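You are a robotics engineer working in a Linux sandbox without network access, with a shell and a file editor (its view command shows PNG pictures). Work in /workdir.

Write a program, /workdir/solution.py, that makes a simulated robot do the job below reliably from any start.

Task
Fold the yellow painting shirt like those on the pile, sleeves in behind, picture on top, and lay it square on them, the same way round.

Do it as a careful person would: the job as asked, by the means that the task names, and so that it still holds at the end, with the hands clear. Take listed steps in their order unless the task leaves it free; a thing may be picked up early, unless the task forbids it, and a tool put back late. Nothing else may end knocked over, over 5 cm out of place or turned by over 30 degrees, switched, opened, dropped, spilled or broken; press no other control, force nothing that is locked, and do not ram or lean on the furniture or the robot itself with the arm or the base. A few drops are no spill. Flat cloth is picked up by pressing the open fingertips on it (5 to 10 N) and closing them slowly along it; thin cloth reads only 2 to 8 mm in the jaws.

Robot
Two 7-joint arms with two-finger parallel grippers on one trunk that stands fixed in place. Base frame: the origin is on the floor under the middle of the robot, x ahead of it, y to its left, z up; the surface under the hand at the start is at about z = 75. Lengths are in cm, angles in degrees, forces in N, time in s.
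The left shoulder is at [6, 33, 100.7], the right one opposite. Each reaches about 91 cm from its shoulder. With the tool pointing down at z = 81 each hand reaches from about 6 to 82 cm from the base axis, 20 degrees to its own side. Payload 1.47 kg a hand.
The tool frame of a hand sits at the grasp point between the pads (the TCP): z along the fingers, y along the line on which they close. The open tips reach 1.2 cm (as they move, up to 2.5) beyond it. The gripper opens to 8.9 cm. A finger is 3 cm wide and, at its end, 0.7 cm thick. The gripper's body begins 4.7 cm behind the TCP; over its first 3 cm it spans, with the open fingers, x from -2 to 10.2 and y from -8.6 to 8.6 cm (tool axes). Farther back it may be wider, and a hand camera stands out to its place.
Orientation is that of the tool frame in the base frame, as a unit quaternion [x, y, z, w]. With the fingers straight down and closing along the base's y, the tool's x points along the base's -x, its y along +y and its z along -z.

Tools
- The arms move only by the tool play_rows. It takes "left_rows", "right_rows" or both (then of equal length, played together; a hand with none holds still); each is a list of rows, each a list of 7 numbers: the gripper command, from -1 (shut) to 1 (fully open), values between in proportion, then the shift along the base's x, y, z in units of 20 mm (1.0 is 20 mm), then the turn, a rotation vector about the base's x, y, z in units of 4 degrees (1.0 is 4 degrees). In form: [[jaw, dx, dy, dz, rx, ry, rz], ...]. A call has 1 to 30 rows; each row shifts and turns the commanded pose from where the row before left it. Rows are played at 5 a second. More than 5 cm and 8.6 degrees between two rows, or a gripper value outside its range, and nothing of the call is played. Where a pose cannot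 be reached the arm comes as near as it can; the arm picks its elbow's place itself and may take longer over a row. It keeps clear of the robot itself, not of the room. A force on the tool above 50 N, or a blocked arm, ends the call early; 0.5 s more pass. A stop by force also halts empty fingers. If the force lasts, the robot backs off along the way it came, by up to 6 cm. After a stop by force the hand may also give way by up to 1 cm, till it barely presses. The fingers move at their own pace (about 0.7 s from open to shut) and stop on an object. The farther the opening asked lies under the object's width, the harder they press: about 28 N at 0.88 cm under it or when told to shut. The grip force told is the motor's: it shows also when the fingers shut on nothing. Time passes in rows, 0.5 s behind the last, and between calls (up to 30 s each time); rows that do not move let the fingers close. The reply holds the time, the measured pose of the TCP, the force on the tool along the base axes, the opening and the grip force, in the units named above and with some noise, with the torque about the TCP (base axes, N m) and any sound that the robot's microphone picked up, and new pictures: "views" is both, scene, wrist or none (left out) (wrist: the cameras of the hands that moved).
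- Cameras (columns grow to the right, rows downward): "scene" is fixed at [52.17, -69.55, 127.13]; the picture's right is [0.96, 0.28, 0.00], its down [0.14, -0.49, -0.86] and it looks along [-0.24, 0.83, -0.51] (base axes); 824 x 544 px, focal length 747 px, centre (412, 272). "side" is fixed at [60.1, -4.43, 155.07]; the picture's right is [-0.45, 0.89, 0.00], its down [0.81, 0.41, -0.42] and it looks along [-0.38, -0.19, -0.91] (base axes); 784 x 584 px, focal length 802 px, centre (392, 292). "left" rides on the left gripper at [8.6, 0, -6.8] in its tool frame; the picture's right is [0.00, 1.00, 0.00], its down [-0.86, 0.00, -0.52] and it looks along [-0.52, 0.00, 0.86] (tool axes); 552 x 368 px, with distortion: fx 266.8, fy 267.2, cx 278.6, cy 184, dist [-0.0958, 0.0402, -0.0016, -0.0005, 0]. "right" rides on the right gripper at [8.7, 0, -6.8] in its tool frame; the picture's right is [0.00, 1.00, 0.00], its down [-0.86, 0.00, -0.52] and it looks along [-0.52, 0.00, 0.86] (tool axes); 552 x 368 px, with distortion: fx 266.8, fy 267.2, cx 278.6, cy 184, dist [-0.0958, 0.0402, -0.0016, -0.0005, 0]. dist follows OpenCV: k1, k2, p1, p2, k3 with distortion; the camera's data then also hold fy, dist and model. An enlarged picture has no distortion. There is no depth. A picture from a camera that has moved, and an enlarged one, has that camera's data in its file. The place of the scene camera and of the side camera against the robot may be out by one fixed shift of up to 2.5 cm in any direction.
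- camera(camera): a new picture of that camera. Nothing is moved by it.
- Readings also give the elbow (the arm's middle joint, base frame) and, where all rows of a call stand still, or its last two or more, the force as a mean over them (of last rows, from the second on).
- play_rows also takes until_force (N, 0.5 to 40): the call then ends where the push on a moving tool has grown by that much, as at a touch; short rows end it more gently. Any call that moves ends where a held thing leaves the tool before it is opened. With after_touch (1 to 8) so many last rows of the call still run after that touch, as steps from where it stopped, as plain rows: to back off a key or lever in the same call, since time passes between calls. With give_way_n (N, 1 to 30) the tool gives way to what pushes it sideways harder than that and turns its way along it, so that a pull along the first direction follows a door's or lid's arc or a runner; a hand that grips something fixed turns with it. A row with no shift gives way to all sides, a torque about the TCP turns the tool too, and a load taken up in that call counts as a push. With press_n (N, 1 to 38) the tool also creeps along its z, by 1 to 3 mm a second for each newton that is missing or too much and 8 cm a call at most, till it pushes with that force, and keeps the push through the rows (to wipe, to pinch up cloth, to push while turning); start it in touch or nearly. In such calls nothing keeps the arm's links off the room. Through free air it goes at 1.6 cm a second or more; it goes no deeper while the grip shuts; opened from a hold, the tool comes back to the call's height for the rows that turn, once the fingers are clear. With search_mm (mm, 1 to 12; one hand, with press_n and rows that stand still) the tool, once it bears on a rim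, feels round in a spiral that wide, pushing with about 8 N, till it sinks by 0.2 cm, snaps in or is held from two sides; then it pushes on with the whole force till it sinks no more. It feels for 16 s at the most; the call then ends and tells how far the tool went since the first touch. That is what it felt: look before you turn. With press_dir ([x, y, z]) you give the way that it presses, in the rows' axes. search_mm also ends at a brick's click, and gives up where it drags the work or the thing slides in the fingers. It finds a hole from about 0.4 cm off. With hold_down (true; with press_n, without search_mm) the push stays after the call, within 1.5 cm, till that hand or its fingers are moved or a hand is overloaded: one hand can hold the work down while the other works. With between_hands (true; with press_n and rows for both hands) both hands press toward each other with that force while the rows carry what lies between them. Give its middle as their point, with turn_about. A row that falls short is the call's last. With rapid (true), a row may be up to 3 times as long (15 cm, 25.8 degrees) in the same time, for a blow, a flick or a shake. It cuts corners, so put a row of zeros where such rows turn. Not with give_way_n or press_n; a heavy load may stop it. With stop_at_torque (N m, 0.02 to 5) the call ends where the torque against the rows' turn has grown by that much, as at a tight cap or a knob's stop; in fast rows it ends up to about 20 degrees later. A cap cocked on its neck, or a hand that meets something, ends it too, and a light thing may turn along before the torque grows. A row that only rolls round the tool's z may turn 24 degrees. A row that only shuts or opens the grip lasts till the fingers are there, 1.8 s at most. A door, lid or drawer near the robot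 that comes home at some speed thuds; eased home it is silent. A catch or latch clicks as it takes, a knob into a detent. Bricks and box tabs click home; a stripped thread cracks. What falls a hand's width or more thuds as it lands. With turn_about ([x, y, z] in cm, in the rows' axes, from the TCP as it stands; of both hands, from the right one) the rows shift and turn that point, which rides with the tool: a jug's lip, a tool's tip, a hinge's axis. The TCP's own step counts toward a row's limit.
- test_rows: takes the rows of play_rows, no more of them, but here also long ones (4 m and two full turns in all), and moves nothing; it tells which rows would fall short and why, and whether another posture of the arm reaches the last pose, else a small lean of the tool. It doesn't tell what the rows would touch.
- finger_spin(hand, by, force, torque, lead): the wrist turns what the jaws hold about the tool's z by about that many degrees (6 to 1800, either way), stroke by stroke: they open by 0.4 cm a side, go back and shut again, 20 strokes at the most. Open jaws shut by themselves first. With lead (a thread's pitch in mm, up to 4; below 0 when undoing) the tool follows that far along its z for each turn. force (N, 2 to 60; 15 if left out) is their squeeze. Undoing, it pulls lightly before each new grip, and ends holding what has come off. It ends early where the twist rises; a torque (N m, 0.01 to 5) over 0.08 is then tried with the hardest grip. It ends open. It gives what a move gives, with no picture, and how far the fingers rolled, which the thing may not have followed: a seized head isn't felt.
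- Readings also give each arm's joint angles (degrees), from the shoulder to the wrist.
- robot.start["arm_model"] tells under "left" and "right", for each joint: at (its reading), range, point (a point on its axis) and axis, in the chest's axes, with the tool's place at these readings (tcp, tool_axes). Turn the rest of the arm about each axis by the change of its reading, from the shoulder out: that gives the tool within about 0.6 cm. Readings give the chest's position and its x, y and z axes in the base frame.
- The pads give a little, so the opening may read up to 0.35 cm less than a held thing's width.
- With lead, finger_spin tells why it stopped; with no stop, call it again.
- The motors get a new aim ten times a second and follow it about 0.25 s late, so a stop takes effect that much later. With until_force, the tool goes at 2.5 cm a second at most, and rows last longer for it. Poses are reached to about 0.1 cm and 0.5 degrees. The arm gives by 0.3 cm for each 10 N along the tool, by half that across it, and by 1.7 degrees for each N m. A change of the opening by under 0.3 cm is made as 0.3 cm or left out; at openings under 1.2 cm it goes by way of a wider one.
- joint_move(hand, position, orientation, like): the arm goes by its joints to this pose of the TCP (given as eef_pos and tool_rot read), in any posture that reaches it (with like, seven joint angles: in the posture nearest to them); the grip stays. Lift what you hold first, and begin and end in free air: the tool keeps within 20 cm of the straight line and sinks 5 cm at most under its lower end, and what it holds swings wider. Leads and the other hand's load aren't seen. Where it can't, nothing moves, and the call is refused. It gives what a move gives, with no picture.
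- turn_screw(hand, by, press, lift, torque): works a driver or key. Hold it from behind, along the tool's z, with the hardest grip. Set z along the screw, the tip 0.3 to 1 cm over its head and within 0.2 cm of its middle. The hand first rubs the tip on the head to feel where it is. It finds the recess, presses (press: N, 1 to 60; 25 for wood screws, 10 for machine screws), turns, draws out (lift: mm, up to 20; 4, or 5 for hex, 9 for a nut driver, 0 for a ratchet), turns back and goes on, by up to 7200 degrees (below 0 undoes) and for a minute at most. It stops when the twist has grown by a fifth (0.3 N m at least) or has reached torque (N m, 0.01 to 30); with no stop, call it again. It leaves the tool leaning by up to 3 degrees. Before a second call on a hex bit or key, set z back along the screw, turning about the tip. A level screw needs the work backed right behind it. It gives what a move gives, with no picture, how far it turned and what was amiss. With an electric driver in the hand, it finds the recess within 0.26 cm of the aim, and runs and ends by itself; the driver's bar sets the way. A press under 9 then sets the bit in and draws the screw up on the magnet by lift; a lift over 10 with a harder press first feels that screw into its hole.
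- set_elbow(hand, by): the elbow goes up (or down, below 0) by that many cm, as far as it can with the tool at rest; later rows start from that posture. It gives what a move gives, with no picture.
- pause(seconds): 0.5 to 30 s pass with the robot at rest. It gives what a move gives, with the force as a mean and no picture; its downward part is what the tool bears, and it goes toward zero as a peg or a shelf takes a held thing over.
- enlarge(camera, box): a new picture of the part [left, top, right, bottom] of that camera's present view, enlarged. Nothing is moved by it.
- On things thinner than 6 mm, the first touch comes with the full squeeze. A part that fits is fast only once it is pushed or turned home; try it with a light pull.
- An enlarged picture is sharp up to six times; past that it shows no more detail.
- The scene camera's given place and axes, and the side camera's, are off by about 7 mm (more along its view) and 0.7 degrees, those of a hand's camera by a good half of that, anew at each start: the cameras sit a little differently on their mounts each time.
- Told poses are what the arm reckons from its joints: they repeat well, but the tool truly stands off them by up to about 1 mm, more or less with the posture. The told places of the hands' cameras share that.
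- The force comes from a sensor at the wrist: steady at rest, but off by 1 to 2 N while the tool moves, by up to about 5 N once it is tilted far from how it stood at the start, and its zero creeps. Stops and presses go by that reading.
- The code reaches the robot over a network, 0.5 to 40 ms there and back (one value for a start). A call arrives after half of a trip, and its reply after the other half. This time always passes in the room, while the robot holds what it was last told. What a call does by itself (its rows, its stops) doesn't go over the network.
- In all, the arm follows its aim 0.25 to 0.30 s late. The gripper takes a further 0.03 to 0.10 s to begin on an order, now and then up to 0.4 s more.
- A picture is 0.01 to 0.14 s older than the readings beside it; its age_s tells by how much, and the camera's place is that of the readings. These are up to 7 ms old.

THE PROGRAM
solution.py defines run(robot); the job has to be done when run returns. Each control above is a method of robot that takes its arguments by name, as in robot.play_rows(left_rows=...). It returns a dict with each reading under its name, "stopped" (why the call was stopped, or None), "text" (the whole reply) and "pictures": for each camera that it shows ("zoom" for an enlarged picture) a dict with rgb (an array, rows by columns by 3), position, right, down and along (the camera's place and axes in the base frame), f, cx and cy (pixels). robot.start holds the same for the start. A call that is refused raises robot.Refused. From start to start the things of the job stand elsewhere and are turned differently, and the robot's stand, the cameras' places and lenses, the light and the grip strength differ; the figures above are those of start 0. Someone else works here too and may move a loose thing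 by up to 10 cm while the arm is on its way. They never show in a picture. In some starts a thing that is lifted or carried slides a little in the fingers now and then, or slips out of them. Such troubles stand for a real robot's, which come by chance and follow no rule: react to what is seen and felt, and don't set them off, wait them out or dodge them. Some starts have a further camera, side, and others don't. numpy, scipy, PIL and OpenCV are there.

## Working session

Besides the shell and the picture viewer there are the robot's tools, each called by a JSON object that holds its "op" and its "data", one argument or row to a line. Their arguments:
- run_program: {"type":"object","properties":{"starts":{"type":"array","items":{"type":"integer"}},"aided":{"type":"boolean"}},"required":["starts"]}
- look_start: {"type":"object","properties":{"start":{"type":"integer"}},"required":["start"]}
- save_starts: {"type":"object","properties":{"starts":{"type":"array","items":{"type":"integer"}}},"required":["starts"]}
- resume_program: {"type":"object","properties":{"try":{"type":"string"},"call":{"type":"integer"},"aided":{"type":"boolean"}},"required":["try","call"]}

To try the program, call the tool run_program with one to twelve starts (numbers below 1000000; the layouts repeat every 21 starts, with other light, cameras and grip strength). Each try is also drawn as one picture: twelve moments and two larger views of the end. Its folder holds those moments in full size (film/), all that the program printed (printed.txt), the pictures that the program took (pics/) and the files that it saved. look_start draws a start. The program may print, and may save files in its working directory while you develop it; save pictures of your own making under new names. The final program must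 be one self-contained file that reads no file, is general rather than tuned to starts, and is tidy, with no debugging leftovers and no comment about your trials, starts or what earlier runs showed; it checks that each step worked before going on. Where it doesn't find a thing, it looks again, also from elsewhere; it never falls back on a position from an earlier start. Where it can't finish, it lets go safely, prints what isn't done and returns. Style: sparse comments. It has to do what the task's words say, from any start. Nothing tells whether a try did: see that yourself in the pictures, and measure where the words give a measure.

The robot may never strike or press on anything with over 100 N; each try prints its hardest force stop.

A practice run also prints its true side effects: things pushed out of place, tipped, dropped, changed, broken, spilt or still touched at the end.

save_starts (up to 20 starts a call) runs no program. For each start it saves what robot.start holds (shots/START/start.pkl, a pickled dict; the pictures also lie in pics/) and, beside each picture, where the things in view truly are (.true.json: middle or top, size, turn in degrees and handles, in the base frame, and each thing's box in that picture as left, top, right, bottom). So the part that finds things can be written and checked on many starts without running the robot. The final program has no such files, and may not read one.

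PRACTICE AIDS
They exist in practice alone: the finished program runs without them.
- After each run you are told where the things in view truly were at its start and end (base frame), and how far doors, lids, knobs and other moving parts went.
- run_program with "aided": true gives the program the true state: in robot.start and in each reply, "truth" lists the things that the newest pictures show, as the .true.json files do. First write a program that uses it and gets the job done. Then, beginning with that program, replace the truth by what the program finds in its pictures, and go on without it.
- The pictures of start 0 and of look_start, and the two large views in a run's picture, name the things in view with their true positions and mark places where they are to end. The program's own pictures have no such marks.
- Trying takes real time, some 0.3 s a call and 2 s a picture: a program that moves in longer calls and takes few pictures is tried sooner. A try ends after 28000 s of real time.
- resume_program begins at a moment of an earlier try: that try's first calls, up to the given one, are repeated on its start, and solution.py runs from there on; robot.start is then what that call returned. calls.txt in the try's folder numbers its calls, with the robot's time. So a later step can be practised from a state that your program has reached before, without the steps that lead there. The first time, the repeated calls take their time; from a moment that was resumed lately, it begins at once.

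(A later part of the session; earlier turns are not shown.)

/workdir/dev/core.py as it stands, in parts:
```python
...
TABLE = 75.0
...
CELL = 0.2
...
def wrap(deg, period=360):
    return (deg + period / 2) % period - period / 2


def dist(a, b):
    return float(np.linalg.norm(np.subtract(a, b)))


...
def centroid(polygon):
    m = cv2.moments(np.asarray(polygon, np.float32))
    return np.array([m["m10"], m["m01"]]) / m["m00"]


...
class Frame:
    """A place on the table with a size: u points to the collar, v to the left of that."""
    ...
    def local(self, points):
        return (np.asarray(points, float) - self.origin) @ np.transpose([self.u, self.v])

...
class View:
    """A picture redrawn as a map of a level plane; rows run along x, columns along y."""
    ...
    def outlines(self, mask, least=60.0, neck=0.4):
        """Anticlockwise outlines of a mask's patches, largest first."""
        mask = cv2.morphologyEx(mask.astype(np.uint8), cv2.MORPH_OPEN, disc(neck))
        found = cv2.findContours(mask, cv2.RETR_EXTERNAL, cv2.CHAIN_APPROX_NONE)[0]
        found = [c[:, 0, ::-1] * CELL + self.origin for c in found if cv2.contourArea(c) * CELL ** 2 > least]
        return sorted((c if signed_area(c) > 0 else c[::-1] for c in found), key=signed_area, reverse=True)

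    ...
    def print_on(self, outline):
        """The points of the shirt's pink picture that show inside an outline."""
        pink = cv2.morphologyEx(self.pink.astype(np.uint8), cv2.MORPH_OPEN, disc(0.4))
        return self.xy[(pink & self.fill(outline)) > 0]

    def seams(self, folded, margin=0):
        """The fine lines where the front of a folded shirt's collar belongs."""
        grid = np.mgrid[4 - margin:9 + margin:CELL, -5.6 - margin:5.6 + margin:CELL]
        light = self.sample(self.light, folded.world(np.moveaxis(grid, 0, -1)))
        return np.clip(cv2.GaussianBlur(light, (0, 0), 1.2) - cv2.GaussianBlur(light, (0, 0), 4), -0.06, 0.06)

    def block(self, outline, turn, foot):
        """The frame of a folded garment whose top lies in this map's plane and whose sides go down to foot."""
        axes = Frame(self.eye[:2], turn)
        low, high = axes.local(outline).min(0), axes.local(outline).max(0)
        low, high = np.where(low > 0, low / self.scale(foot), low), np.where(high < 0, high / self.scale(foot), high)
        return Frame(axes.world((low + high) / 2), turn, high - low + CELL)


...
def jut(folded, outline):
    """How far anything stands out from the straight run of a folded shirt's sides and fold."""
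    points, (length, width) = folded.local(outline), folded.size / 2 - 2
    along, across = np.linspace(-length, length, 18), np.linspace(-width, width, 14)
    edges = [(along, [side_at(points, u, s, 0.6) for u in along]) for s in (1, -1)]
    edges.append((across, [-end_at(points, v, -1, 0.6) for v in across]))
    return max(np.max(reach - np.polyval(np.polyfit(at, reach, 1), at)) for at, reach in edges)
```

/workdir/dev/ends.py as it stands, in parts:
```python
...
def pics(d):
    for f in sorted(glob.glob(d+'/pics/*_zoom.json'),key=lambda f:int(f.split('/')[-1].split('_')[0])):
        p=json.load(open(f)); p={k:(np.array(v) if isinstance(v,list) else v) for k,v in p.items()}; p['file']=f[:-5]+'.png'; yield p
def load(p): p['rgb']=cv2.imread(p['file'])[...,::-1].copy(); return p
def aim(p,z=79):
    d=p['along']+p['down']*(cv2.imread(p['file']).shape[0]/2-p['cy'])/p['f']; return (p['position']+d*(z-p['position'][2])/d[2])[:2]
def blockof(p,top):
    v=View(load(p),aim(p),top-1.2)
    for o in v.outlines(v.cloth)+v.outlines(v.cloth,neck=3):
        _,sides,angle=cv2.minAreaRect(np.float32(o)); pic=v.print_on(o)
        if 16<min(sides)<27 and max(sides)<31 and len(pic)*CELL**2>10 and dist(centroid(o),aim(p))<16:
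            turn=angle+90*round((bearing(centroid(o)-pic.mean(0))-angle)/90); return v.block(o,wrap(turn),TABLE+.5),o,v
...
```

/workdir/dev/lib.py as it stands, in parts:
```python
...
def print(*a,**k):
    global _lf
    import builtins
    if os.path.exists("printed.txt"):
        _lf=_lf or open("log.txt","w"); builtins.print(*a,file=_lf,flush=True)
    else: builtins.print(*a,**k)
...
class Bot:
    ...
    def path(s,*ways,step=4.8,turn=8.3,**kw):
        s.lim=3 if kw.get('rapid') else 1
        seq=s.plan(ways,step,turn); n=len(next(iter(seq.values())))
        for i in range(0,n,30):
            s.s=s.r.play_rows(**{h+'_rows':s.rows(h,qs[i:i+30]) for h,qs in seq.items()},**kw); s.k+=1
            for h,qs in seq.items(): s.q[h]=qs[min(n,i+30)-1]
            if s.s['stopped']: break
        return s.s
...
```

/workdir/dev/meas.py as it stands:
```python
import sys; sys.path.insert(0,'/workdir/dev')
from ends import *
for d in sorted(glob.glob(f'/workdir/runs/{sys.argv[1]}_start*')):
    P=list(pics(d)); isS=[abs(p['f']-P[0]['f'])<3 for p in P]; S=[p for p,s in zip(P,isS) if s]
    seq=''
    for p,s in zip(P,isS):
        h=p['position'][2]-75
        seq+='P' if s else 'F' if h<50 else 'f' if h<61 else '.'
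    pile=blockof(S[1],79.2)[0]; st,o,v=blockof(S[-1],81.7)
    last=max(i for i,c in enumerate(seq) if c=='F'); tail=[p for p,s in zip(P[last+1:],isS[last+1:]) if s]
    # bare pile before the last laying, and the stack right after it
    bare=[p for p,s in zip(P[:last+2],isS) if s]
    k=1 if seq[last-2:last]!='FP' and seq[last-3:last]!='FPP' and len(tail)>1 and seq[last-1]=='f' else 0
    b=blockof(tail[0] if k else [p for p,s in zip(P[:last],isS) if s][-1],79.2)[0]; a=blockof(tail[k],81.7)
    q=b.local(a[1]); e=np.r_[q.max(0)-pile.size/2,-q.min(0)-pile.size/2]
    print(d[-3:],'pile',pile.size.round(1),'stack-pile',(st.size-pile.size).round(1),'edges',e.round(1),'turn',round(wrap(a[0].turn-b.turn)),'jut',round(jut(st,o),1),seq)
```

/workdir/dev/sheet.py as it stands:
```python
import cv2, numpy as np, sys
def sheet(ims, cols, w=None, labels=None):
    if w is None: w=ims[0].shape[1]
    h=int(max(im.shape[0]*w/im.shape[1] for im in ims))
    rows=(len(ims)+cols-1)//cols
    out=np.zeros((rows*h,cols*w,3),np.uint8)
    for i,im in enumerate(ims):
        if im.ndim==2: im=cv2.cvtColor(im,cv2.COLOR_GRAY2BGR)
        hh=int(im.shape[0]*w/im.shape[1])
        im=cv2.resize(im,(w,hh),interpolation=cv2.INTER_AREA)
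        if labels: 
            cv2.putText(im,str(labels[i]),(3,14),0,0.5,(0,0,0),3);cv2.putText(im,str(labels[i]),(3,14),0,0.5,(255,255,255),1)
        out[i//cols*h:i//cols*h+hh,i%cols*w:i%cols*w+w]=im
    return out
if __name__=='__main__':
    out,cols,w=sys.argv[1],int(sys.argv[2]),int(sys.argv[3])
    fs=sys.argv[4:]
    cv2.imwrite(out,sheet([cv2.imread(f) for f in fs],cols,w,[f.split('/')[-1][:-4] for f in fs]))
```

{"op": "run_program", "data": {
  "starts": [404,405,406,407,408,409,410,412,413,414,418,419]
}}

```text
start 404: the program ran to its end; ended at 425 s after 203 calls; force stops 0; side effects: none; picture: runs/072_start404/film.png
truly, at the start (base frame, cm): yellow painting shirt middle [57.0, -15.6, 77.6], its own corners (two of the hem, then the upper outer ends) [[58.7, -16.5, 75.1], [55.8, -10.4, 75.1], [54.0, -6.6, 75.5], [62.9, -23.6, 75.1]], the middle of its top edge [58.0, -4.2, 75.1], 24% lying open; folded painting shirt middle [41.9, -52.3, 78.1], turned -77.0 degrees; folded painting shirt middle [42.9, -51.0, 76.0], turned -79.0 degrees
truly, at the end (base frame, cm): yellow painting shirt middle [41.0, -53.5, 80.5], its own corners (two of the hem, then the upper outer ends) [[49.2, -45.9, 79.3], [50.0, -53.1, 80.1], [45.2, -56.5, 80.7], [40.0, -47.2, 80.1]], the middle of its top edge [51.5, -51.2, 79.3], 27% lying open; folded painting shirt middle [41.7, -52.3, 78.1], turned -78.0 degrees; folded painting shirt middle [42.7, -51.4, 76.0], turned -79.0 degrees

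start 405: the program ran to its end; ended at 896 s after 414 calls; force stops 0; side effects: none; picture: runs/072_start405/film.png
truly, at the start (base frame, cm): yellow painting shirt middle [59.6, -7.1, 77.6], its own corners (two of the hem, then the upper outer ends) [[61.5, -7.5, 75.1], [57.3, -2.2, 75.1], [54.7, 1.1, 75.5], [67.1, -13.5, 75.1]], the middle of its top edge [58.1, 4.3, 75.1], 24% lying open; folded painting shirt middle [59.0, -48.6, 78.1], turned -100.0 degrees
truly, at the end (base frame, cm): yellow painting shirt middle [56.2, -48.6, 80.5], its own corners (two of the hem, then the upper outer ends) [[66.1, -47.2, 79.6], [62.2, -55.9, 79.8], [56.7, -48.8, 80.4], [58.1, -50.5, 79.7]], the middle of its top edge [67.5, -51.3, 79.3], 29% lying open; folded painting shirt middle [58.3, -48.4, 78.1], turned -103.0 degrees; folded painting shirt middle [59.0, -48.8, 76.0], turned -104.0 degrees

start 406: the program ran to its end; ended at 700 s after 324 calls; force stops 0; side effects: none; picture: runs/072_start406/film.png
truly, at the start (base frame, cm): yellow painting shirt middle [51.5, 2.8, 77.6], its own corners (two of the hem, then the upper outer ends) [[53.2, 2.1, 75.1], [50.0, 7.9, 75.1], [47.9, 11.6, 75.5], [57.9, -4.8, 75.1]], the middle of its top edge [51.8, 14.3, 75.1], 24% lying open; folded painting shirt middle [45.2, -34.9, 78.1], turned -83.0 degrees; folded painting shirt middle [46.3, -33.9, 76.0], turned -85.0 degrees
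truly, at the end (base frame, cm): yellow painting shirt middle [43.8, -35.3, 80.4], its own corners (two of the hem, then the upper outer ends) [[55.8, -30.3, 79.7], [52.6, -39.8, 80.0], [45.3, -32.5, 80.8], [46.5, -42.1, 80.4]], the middle of its top edge [54.4, -33.5, 79.9], 27% lying open; folded painting shirt middle [45.1, -34.4, 78.1], turned -84.0 degrees; folded painting shirt middle [46.2, -33.6, 76.0], turned -86.0 degrees

start 407: the program ran to its end; ended at 1716 s after 796 calls; force stops 0; side effects: none; picture: runs/072_start407/film.png
truly, at the start (base frame, cm): yellow painting shirt middle [38.5, -8.7, 77.6], its own corners (two of the hem, then the upper outer ends) [[39.9, -10.1, 75.1], [39.1, -3.4, 75.1], [38.5, 0.8, 75.5], [41.7, -18.1, 75.1]], the middle of its top edge [43.1, 1.8, 75.1], 24% lying open; folded painting shirt middle [48.8, -54.3, 78.1], turned -96.0 degrees; folded painting shirt middle [49.8, -54.6, 76.0], turned -99.0 degrees
truly, at the end (base frame, cm): yellow painting shirt middle [46.1, -55.0, 80.5], its own corners (two of the hem, then the upper outer ends) [[56.4, -54.8, 79.9], [55.6, -59.3, 79.8], [45.4, -56.3, 80.2], [49.5, -52.5, 80.1]], the middle of its top edge [56.9, -55.9, 79.5], 26% lying open; folded painting shirt middle [49.1, -54.3, 78.1], turned -97.0 degrees; folded painting shirt middle [49.9, -54.9, 76.0], turned -98.0 degrees

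start 408: the program ran to its end; ended at 806 s after 378 calls; force stops 0; side effects: none; picture: runs/072_start408/film.png
truly, at the start (base frame, cm): yellow painting shirt middle [48.9, 2.8, 77.6], its own corners (two of the hem, then the upper outer ends) [[50.8, 3.0, 75.1], [45.3, 6.8, 75.1], [41.9, 9.2, 75.5], [58.0, -1.2, 75.1]], the middle of its top edge [44.2, 13.3, 75.1], 24% lying open; folded painting shirt middle [44.8, -38.0, 78.1], turned -102.0 degrees; folded painting shirt middle [45.8, -38.1, 76.0], turned -105.0 degrees
truly, at the end (base frame, cm): yellow painting shirt middle [42.6, -36.8, 80.5], its own corners (two of the hem, then the upper outer ends) [[52.7, -35.3, 79.9], [50.3, -41.6, 80.0], [43.7, -43.3, 81.0], [46.8, -34.1, 80.0]], the middle of its top edge [53.4, -38.9, 79.5], 26% lying open; folded painting shirt middle [44.6, -37.6, 78.1], turned -105.0 degrees; folded painting shirt middle [45.4, -37.9, 76.0], turned -106.0 degrees

start 409: the program ran to its end; ended at 528 s after 234 calls; force stops 0; side effects: none; picture: runs/072_start409/film.png
truly, at the start (base frame, cm): yellow painting shirt middle [62.5, 28.9, 77.6], its own corners (two of the hem, then the upper outer ends) [[64.1, 27.9, 75.1], [61.8, 34.2, 75.1], [60.3, 38.1, 75.5], [67.7, 20.5, 75.1]], the middle of its top edge [64.6, 40.2, 75.1], 24% lying open; folded painting shirt middle [53.3, -13.2, 78.1], turned -114.0 degrees; folded painting shirt middle [54.2, -12.8, 76.0], turned -117.0 degrees
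truly, at the end (base frame, cm): yellow painting shirt middle [51.0, -11.4, 80.6], its own corners (two of the hem, then the upper outer ends) [[61.2, -9.5, 79.3], [56.4, -17.4, 79.6], [57.1, -7.6, 81.6], [50.5, -14.7, 81.4]], the middle of its top edge [61.3, -16.1, 79.6], 27% lying open

start 410: the program ran to its end; ended at 1374 s after 616 calls; force stops 0; side effects: none; picture: runs/072_start410/film.png
truly, at the start (base frame, cm): yellow painting shirt middle [59.0, 11.9, 77.6], its own corners (two of the hem, then the upper outer ends) [[60.9, 11.9, 75.1], [55.5, 16.0, 75.1], [52.2, 18.5, 75.5], [67.9, 7.6, 75.1]], the middle of its top edge [54.6, 22.5, 75.1], 24% lying open; folded painting shirt middle [62.6, -22.8, 78.1], turned -106.0 degrees; folded painting shirt middle [63.5, -22.8, 76.0], turned -108.0 degrees
truly, at the end (base frame, cm): yellow painting shirt middle [62.1, -23.0, 80.5], its own corners (two of the hem, then the upper outer ends) [[71.8, -19.6, 80.8], [67.2, -30.3, 80.4], [67.0, -19.0, 80.8], [63.4, -24.2, 79.6]], the middle of its top edge [73.2, -26.2, 79.2], 28% lying open

start 412: the program ran to its end; ended at 834 s after 377 calls; force stops 0; side effects: none; picture: runs/072_start412/film.png
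truly, at the start (base frame, cm): yellow painting shirt middle [55.2, -16.3, 77.6], its own corners (two of the hem, then the upper outer ends) [[56.9, -17.2, 75.1], [54.3, -11.0, 75.1], [52.6, -7.2, 75.5], [60.8, -24.5, 75.1]], the middle of its top edge [56.7, -4.9, 75.1], 24% lying open; folded painting shirt middle [62.3, -43.4, 78.1], turned -60.0 degrees; folded painting shirt middle [62.9, -42.9, 76.0], turned -62.0 degrees
truly, at the end (base frame, cm): yellow painting shirt middle [61.0, -43.7, 80.5], its own corners (two of the hem, then the upper outer ends) [[69.8, -34.9, 79.4], [72.7, -41.7, 80.0], [62.3, -46.9, 81.5], [58.7, -40.4, 80.1]], the middle of its top edge [70.3, -38.8, 80.1], 26% lying open; folded painting shirt middle [62.4, -43.8, 78.1], turned -64.0 degrees; folded painting shirt middle [63.0, -43.7, 76.0], turned -64.0 degrees

start 413: the program ran to its end; ended at 1931 s after 860 calls; force stops 0; side effects: none; picture: runs/072_start413/film.png
truly, at the start (base frame, cm): yellow painting shirt middle [62.7, -1.0, 77.6], its own corners (two of the hem, then the upper outer ends) [[64.2, -2.1, 75.1], [62.5, 4.3, 75.1], [61.3, 8.4, 75.5], [67.1, -9.9, 75.1]], the middle of its top edge [65.7, 10.1, 75.1], 24% lying open; folded painting shirt middle [63.0, -31.0, 78.1], turned -73.0 degrees; folded painting shirt middle [63.9, -29.9, 76.0], turned -75.0 degrees
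truly, at the end (base frame, cm): yellow painting shirt middle [60.6, -32.5, 80.5], its own corners (two of the hem, then the upper outer ends) [[66.8, -26.9, 79.4], [67.7, -36.6, 79.8], [64.7, -26.3, 81.1], [66.2, -37.0, 80.6]], the middle of its top edge [73.0, -28.0, 79.2], 30% lying open; folded painting shirt middle [61.8, -31.2, 78.1], turned -73.0 degrees

start 414: the program ran to its end; ended at 365 s after 175 calls; force stops 0; side effects: none; picture: runs/072_start414/film.png
truly, at the start (base frame, cm): yellow painting shirt middle [55.9, -3.0, 77.6], its own corners (two of the hem, then the upper outer ends) [[57.8, -2.9, 75.1], [52.3, 0.9, 75.1], [48.9, 3.3, 75.5], [65.0, -7.1, 75.1]], the middle of its top edge [51.2, 7.5, 75.1], 24% lying open; folded painting shirt middle [55.1, -41.5, 78.1], turned -70.0 degrees; folded painting shirt middle [56.0, -40.6, 76.0], turned -73.0 degrees
truly, at the end (base frame, cm): yellow painting shirt middle [54.2, -43.3, 80.6], its own corners (two of the hem, then the upper outer ends) [[62.7, -39.1, 80.1], [63.0, -42.5, 79.8], [59.0, -46.9, 80.1], [55.2, -38.7, 81.1]], the middle of its top edge [65.1, -39.6, 79.3], 27% lying open; folded painting shirt middle [55.1, -42.1, 78.1], turned -73.0 degrees; folded painting shirt middle [55.9, -41.5, 76.0], turned -74.0 degrees

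start 418: the program ran to its end; ended at 715 s after 336 calls; force stops 0; side effects: none; picture: runs/072_start418/film.png
truly, at the start (base frame, cm): yellow painting shirt middle [49.5, -11.5, 77.6], its own corners (two of the hem, then the upper outer ends) [[51.2, -12.2, 75.1], [48.0, -6.4, 75.1], [46.0, -2.7, 75.5], [55.8, -19.1, 75.1]], the middle of its top edge [49.9, 0.0, 75.1], 24% lying open; folded painting shirt middle [37.9, -39.9, 78.1], turned -86.0 degrees; folded painting shirt middle [39.1, -39.2, 76.0], turned -88.0 degrees
truly, at the end (base frame, cm): yellow painting shirt middle [35.3, -39.4, 80.4], its own corners (two of the hem, then the upper outer ends) [[44.0, -33.7, 79.7], [41.3, -42.7, 80.4], [38.9, -43.2, 80.1], [39.8, -36.0, 79.6]], the middle of its top edge [46.3, -38.9, 79.3], 28% lying open; folded painting shirt middle [37.6, -39.5, 78.1], turned -85.0 degrees; folded painting shirt middle [38.8, -38.9, 76.0], turned -88.0 degrees

start 419: the program ran to its end; ended at 294 s after 143 calls; force stops 0; side effects: none; picture: runs/072_start419/film.png
truly, at the start (base frame, cm): yellow painting shirt middle [45.9, 4.6, 77.6], its own corners (two of the hem, then the upper outer ends) [[47.5, 3.6, 75.1], [45.3, 9.9, 75.1], [44.0, 13.9, 75.5], [50.8, -4.0, 75.1]], the middle of its top edge [48.3, 15.8, 75.1], 24% lying open; folded painting shirt middle [46.5, -22.1, 78.1], turned -59.0 degrees; folded painting shirt middle [47.0, -21.6, 76.0], turned -61.0 degrees
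truly, at the end (base frame, cm): yellow painting shirt middle [45.5, -22.3, 80.6], its own corners (two of the hem, then the upper outer ends) [[48.6, -10.0, 79.5], [51.7, -23.0, 80.2], [52.6, -22.0, 79.6], [44.6, -15.5, 80.6]], the middle of its top edge [55.1, -15.3, 79.3], 29% lying open; folded painting shirt middle [46.5, -22.1, 78.1], turned -59.0 degrees; folded painting shirt middle [47.0, -21.6, 76.0], turned -61.0 degrees
```

```bash
cd /workdir; for d in runs/072_start*; do echo -n "$(cat $d/printed.txt | head -2)"; done; python3 dev/meas.py 072; python3 dev/ends.py 072 ends 6 300
```

```text
404 pile [22.7 18.8] stack-pile [-0.2  0.6] edges [-0.  -0.2 -0.2  1.1] turn 2 jut 0.2 PP............ffffFPPFPPP
405 pile [22.9 19. ] stack-pile [0.6 1. ] edges [-0.6  0.4  1.   0.4] turn 0 jut 0.2 PP..........ffffFPPFP.PP.P...............ffffFPPFPPP
406 pile [22.4 18.5] stack-pile [-0.1  0.7] edges [-0.2 -0.7  0.4  1.3] turn -3 jut 0.3 PP..........ffffFPP.P...........ffffFPP
407 pile [22.3 18.3] stack-pile [0.7 1.1] edges [-0.8 -0.1  1.4  0.8] turn -1 jut 0.5 PP.............ffffFPPFP.PP.............ffffFPPFP.PP..........ffffFPPFP.PP............ffffFPPFPPP
408 pile [22.1 18.2] stack-pile [0.5 0.1] edges [-0.7  0.7  1.1 -0.7] turn 0 jut 0.2 PP.............ffffFPPFP.P...........ffffFPPPP
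409 pile [22.7 18.7] stack-pile [0.6 0.5] edges [-0.7 -0.2  1.5  0.4] turn 2 jut 0.4 PPP.................ffffFPPPP
410 pile [22.6 18.7] stack-pile [0.6 0.8] edges [ 0.4  0.6 -0.2 -0.1] turn 1 jut 0.5 PP...............ffffFPPFP.PP..........ffff.P...................ffffFPPFPPP
412 pile [22.6 18.5] stack-pile [-0.5  0.6] edges [-0.7  1.9 -0.1 -0.7] turn 0 jut 0.3 PP..........ffffFPPFP.PP...........ffffFPPFPPP
413 pile [22.9 19. ] stack-pile [2.4 0.3] edges [ 1.2 -0.6  1.   0.5] turn -1 jut 0.3 PP..................ffffFPPFP.PP...........ffffFPPFP.PP..........ffffFPPFP.PP.............ffffFPPFPPP
414 pile [22.3 18.5] stack-pile [0.6 0.5] edges [ 0.1 -0.5  0.4  0.8] turn 1 jut 0.2 PP..........ffffFPPFPPP
418 pile [23.  18.9] stack-pile [0.6 1.7] edges [-0.9  0.9  1.3  0.6] turn 0 jut 0.4 PP..........ffffFPP.P............ffffFPP
419 pile [22.3 18.4] stack-pile [1.7 0.8] edges [0.9 1.1 0.6 0.7] turn 8 jut 0.8 PP........ffffFPP
```

View /workdir/pics/a.png

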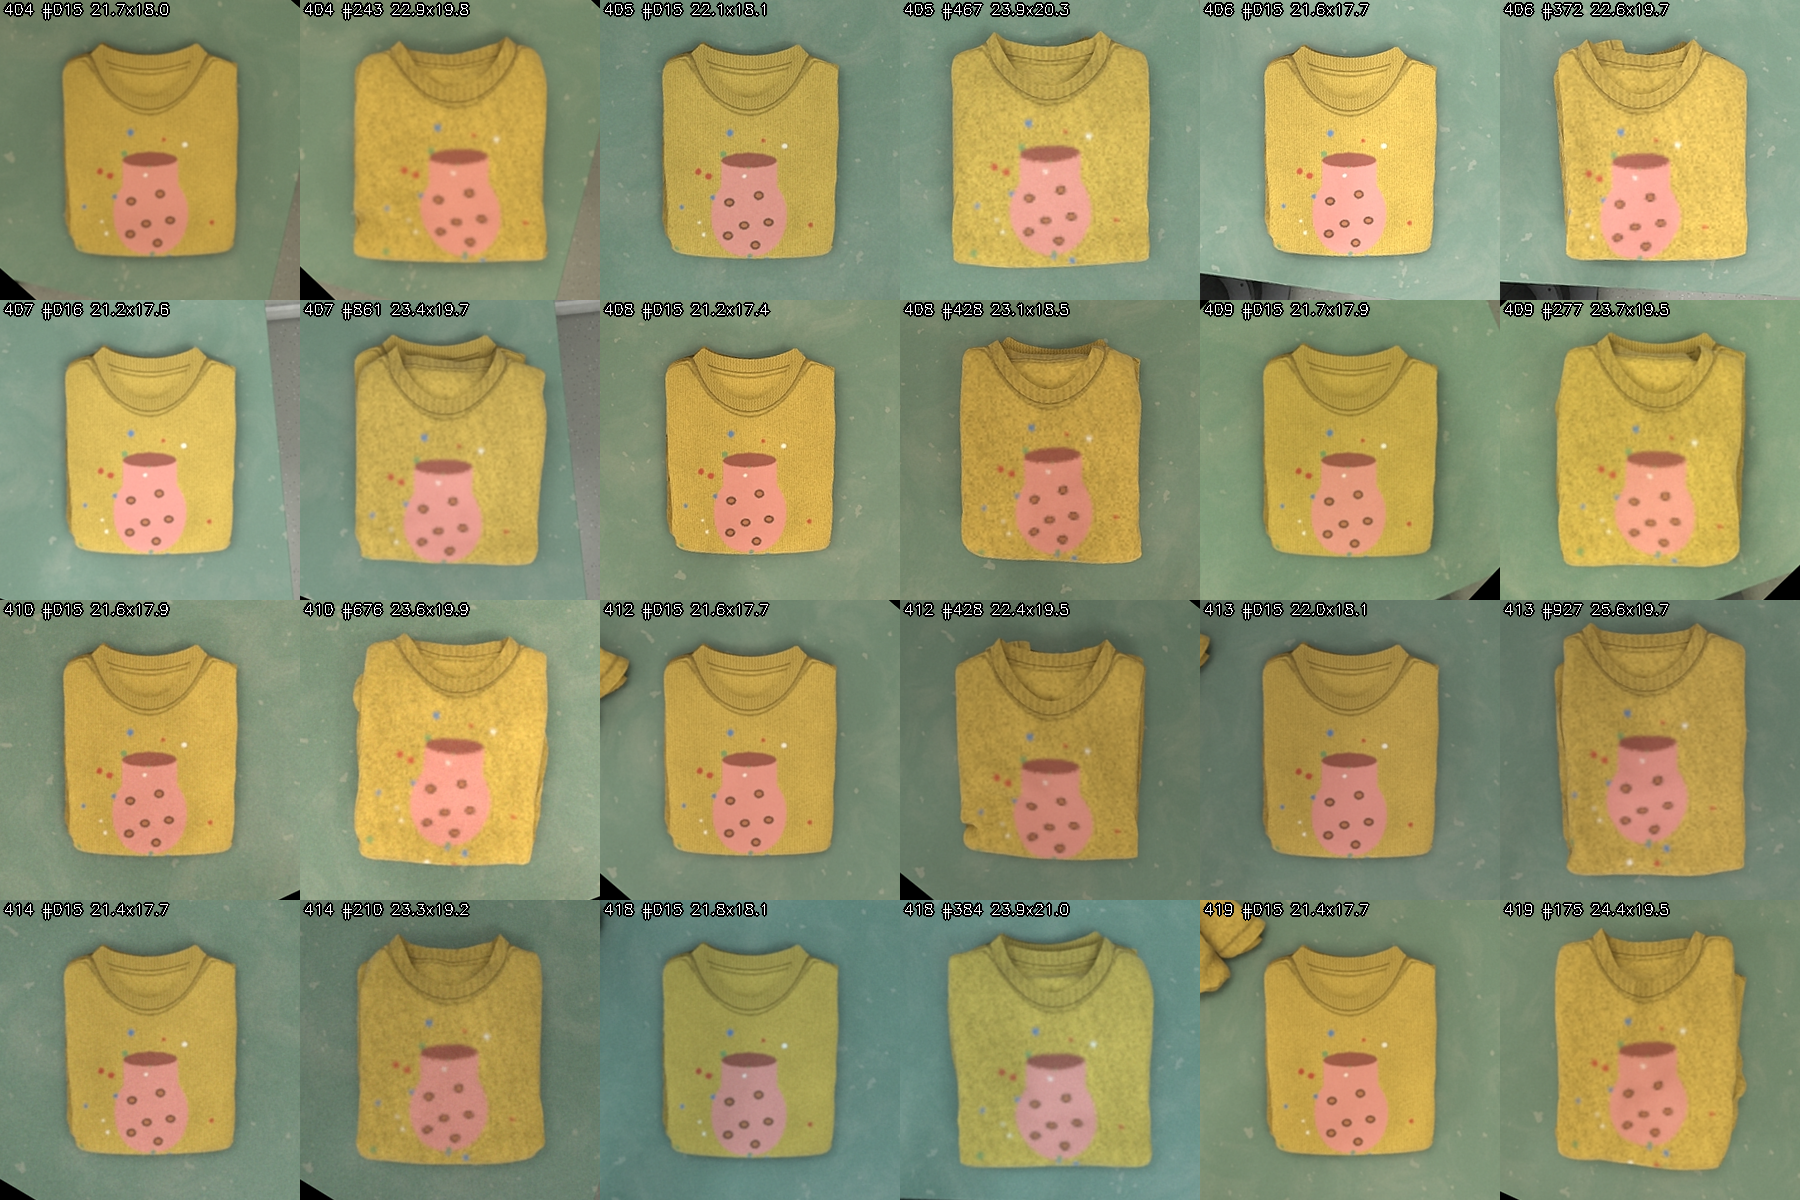

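```bash
cd /workdir; head -20 dev/neck.py; cat > dev/why.py <<'E'
import sys; sys.path.insert(0,'/workdir/dev')
from ends import *
import pickle
rows=[]
for run in sys.argv[1:]:
  for d in sorted(glob.glob(f'/workdir/runs/{run}_start*')):
    P=list(pics(d)); isS=[abs(p['f']-P[0]['f'])<3 for p in P]
    seq=''.join('P' if s else 'F' if p['position'][2]<125 else 'f' if p['position'][2]<136 else '.' for p,s in zip(P,isS))
    if seq.count('P')<3 or 'F' not in seq: continue
    home,o,v=blockof(P[1],79.2); tv=View(v.pic,home.origin,79.2); ref=home.local(tv.print_on(o)); neck=tv.seams(home)
    for n,m in enumerate(re.finditer(r'fF(P+)(F?)(P*)',seq)):
        if m[2]: ib,ia,jf=m.end(1)-1,m.start(3),m.start(2)
        else: ib,ia,jf=m.start(1),m.start(1)+1,m.start()+1
        if ia>=len(seq) or seq[ia]!='P': continue
        b=blockof(P[ib],79.2); a=blockof(P[ia],81.7)
        if not a or not b: print(d[-3:],n,'unseen'); continue
        pile=Frame(b[0].origin,b[0].turn,home.size); st,o,v=a; tv=View(v.pic,st.origin,81.7); pic=tv.print_on(o); q=pile.local(o); half=home.size/2+.2
        fv=View(load(P[jf]),aim(P[jf],76.5),76.5); fo=min(fv.outlines(fv.cloth),key=lambda c:dist(centroid(c),aim(P[jf],76.5)))
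        fs=fv.block(fo,180+wrap(cv2.minAreaRect(np.float32(fo))[2]-180,90),TABLE+.5).size
        col=np.argmax(cv2.matchTemplate(tv.seams(pile,4),neck,cv2.TM_CCOEFF_NORMED).max(0))*CELL-4
        sh=pile.local(pic).mean(0)-ref.mean(0); ed=np.r_[q.max(0)-half,-q.min(0)-half]; sz=st.size-home.size
        T=dict(edge=ed.max()/2.5,len=sz[0]/2.5,wid=sz[1]/2.5,col=abs(col)/2.5,pu=(abs(sh[0])+max(home.size[0]-fs[0]-1,0)/2)/2.5,pv=(abs(sh[1])+max(home.size[1]-fs[1]-1,0)/2)/2.5,jut=jut(st,o)/1.2,hid=(1-len(pic)/len(ref))/.35)
        s=max(T.values()); rows.append((run,d[-3:],n,s,sh,sz,ed,col,P[ia]['file'],pile))
        print(d[-3:],n,f'{s:.2f}',','.join(k for k in T if T[k]>.75),'t',round(pile.turn),'print',sh.round(1),'size',sz.round(1),'edges',ed.round(1),'col',round(col,1),'fold',(fs-home.size).round(1))
print('mean print',np.mean([r[4] for r in rows],0).round(2),np.std([r[4] for r in rows],0).round(2),'size',np.mean([r[5] for r in rows],0).round(2),'edges',np.mean([r[6] for r in rows],0).round(2),'col',np.mean([r[7] for r in rows]).round(2))
E
python3 dev/why.py 071 072
```

```text
import sys,glob,re,pickle; sys.path.insert(0,'/workdir/dev')
from sheet import *
ns={}; exec(open('/workdir/dev/core.py').read()+open('/workdir/dev/job.py').read()+open('/workdir/dev/dbg.py').read(),ns); globals().update({k:v for k,v in ns.items() if not k.startswith('__')})
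def fr(m): return Frame(np.array(m[1].split(),float),float(m[2]),np.array(m[3].split(),float))
def aligned(pic,F,z,half=15,c=0.1):
    s=np.arange(-half,half,c); u,v=np.meshgrid(-s,-s,indexing='ij'); P=F.world(np.stack([u,v],-1))
    uv=project(pic,np.dstack([P,np.full(u.shape,z)])).astype(np.float32)
    return cv2.remap(pic['rgb'],uv[...,0],uv[...,1],cv2.INTER_CUBIC)
def cases(runs):
  for run in runs:
    for d in sorted(glob.glob(f'/workdir/runs/{run}_start*')):
        for l in open(d+'/log.txt'):
            if l.startswith('LOOK'): call=int(l.split()[3])
            if l.startswith(('<< measure_pile True','<< inspect')):
                F=fr(re.search(r'F\(\[(.*?)\],(.*?),\[(.*?)\]',l)); D=loadpic(f'{d}/p{call:03d}'); where,level=pickle.load(open(f'{d}/w{call:03d}.pkl','rb'))
                yield d.split('start')[-1],l.split()[1],l.split()[2],F,D,where,level
def axis(p):
    w,V=np.linalg.eigh(np.cov(p.T)); return wrap(bearing(V[:,1]),180)
if __name__=='__main__':
  ims=[];L=[]
399 0 1.28 edge,wid,col,pu,pv t 14 print [ 2.4 -2.4] size [0.2 2.9] edges [ 0.6  0.2 -1.   2.1] col -3.2 fold [-0.6  1.4]
399 1 0.65  t 6 print [-0.2 -0.6] size [1.1 1.6] edges [-0.9  1.   1.4  0.1] col -0.2 fold [-0.7  1.8]
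400 0 0.88 col t 22 print [ 1.3 -0.4] size [1.  0.2] edges [ 0.7 -0.8  0.1  0.4] col -2.2 fold [-1.1 -1.6]
401 0 0.33  t 14 print [-0.8 -0.5] size [0.4 0.2] edges [-1.   0.   0.8 -0.4] col -0.8 fold [-0.1  0.1]
402 0 0.83 wid t 39 print [0.6 0.2] size [0.8 2.1] edges [0.1 1.  0.1 0.7] col 0.2 fold [-1.3  0.4]
402 1 0.47  t 24 print [-0.7  0.1] size [0.  1.2] edges [-1.2  0.9  0.8 -0.3] col 0.6 fold [-0.5  0.3]
403 0 0.77 pu t 14 print [-1.9  0.5] size [0.8 0.8] edges [-1.   0.2  1.3  0.1] col 0.4 fold [-0.3  0.1]
403 1 0.38  t 14 print [-0.5  0.9] size [-0.2  0.7] edges [-0.7  0.1  0.2 -0.1] col 0.6 fold [-0.   0.1]
411 0 1.29 edge,col,pu,pv t 36 print [-3.2  1.9] size [1.5 0.3] edges [-1.4  0.7  2.4 -0.9] col 2.4 fold [-0.1 -0.2]
411 1 0.68  t 34 print [-1.7 -0.3] size [0.3 0.4] edges [-1.2 -0.5  0.9  0.3] col 0.2 fold [0.1 0.2]
415 0 0.96 col t 37 print [-1.7  0.7] size [0.9 0.4] edges [-0.9  0.7  1.3 -0.6] col 2.4 fold [-0.4 -0.1]
415 1 0.57  t 9 print [-1.4  0.1] size [-0.1  1.4] edges [-1.   0.7  0.3  0.5] col 1.4 fold [-0.3  0.7]
415 2 0.29  t 37 print [ 0.7 -0.7] size [0.5 0.3] edges [ 0.5 -0.6 -0.6  0.4] col 0.2 fold [-0.2 -0.3]
420 0 0.26  t 12 print [-0.4  0.5] size [-0.   0.4] edges [-1.3  0.6  0.6 -0.1] col 0.6 fold [-0.9  0.6]
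423 0 0.65  t 27 print [-1.6  0.9] size [-0.  -0.2] edges [-1.3 -0.1  0.8 -0.5] col 1.2 fold [-0.3 -0.2]
436 0 0.67  t 36 print [-0.1 -0.4] size [0.4 1.7] edges [-0.5  0.8  1.2  0.1] col -0.4 fold [-0.   0.8]
444 0 0.60  t 28 print [-0.9  0.3] size [-0.1  1.5] edges [-0.4  0.3  0.5  0.5] col -0.8 fold [-0.3  0.4]
465 0 0.48  t 24 print [-0.9 -0.6] size [-0.   1.2] edges [-1.2  0.1  0.9  0.6] col 0.0 fold [-1.1  0.8]
404 0 0.69  t 18 print [ 0.6 -1.7] size [-0.2  0.7] edges [-0.2 -0.4 -0.4  0.9] col -0.6 fold [-0.9  0.9]
405 0 0.80 col t 28 print [0.6 0.5] size [0.9 1.5] edges [-0.2  0.8  0.9  0.1] col 2.0 fold [-0.5  0.7]
405 1 0.48  t 29 print [0. 0.] size [0.7 0.9] edges [-0.8  0.2  0.8  0.2] col -1.2 fold [-0.9  0.8]
406 0 0.93 pv t 7 print [-1.   2.3] size [0.4 1.3] edges [-0.8  1.2  1.  -0.5] col 0.6 fold [0.1 0.1]
406 1 0.42  t 6 print [-0.3  1. ] size [-0.1  0.7] edges [-0.4 -0.9  0.2  1.1] col -0.6 fold [-0.   0.2]
407 0 0.88 col t 18 print [-0.8 -0.3] size [0.1 1.1] edges [-1.  -0.7  0.6  1.3] col -2.2 fold [-1.1  1.1]
407 1 1.13 pu t 18 print [ 2.7 -0.2] size [0.4 1.7] edges [ 1.   0.8 -1.1  0.4] col -0.6 fold [-1.3  1.1]
407 2 0.54  t 17 print [0.7 0.5] size [0.8 1.3] edges [ 0.1  1.3  0.1 -0.3] col 0.4 fold [-1.2  1.1]
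407 3 0.66  t 18 print [-1.6  0.1] size [0.7 0.9] edges [-1.  -0.3  1.2  0.6] col 0.0 fold [-0.8  0.7]
408 0 0.80 pu t -4 print [2. 0.] size [0.6 0.1] edges [ 0.5  0.2 -0.3 -0.6] col -0.2 fold [-0.9  0.1]
408 1 0.37  t -4 print [-0.4  0.3] size [0.5 0.2] edges [-0.9  0.5  0.9 -0.9] col 0.8 fold [-1.   0.4]
409 0 0.56  t -3 print [-0.7 -1.4] size [1.  0.2] edges [-0.9 -0.4  1.3  0.2] col -1.0 fold [-1.4 -0.7]
410 0 1.36 col t 12 print [ 0.7 -0.8] size [0.9 1.1] edges [ 0.1 -0.6  0.8  1.3] col -3.4 fold [-0.8  0.5]
410 1 0.75  t 12 print [1.9 0.1] size [0.5 0.7] edges [ 0.2  0.4 -0.4 -0.3] col -0.4 fold [-0.8 -0.1]
412 0 1.12 col,pv t 34 print [-1.6 -1.9] size [0.4 1.2] edges [-1.1 -0.8  1.   1.7] col -2.8 fold [-0.5  0.1]
412 1 0.66  t 33 print [-0.5  0.9] size [-0.6  1.4] edges [-0.9  1.7 -0.3 -0.9] col 1.4 fold [-0.3 -0.4]
413 0 1.34 pu t 21 print [3.4 1.4] size [1.6 0.5] edges [ 1.7 -0.1 -0.4 -0.1] col 1.2 fold [-0.5 -1.1]
413 1 1.06 len t 24 print [1.5 1. ] size [2.6 0.2] edges [ 0.9  0.1  1.2 -0.5] col 1.6 fold [-0.7 -1. ]
413 2 1.54 edge,len,pu t 26 print [ 2.7 -0.1] size [3.9 0.9] edges [ 2.1 -0.2  1.5  1. ] col -0.8 fold [-0.   0.4]
413 3 0.92 len,pu t 27 print [1.9 0.1] size [2.3 0.1] edges [ 1.  -0.8  0.8  0.3] col -0.4 fold [-0.3 -0.5]
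414 0 0.27  t 23 print [ 0.7 -0.4] size [0.6 0.5] edges [-0.1 -0.7  0.2  0.6] col -0.2 fold [-0.9  0.4]
418 0 0.96 col t 5 print [-0.3  0.5] size [0.6 1.5] edges [-1.   0.7  1.   0.3] col 2.4 fold [-1.8  0.1]
418 1 0.69  t 2 print [-0.9 -0.6] size [0.6 1.7] edges [-1.1  0.7  1.1  0.4] col 0.8 fold [-1.6  0.1]
419 0 0.68  t 32 print [ 1.1 -0.5] size [1.7 0.8] edges [0.7 0.9 0.4 0.5] col 1.6 fold [-0.7  0.1]
mean print [0. 0.] [1.4 0.9] size [0.7 0.9] edges [-0.3  0.2  0.6  0.2] col 0.02
```

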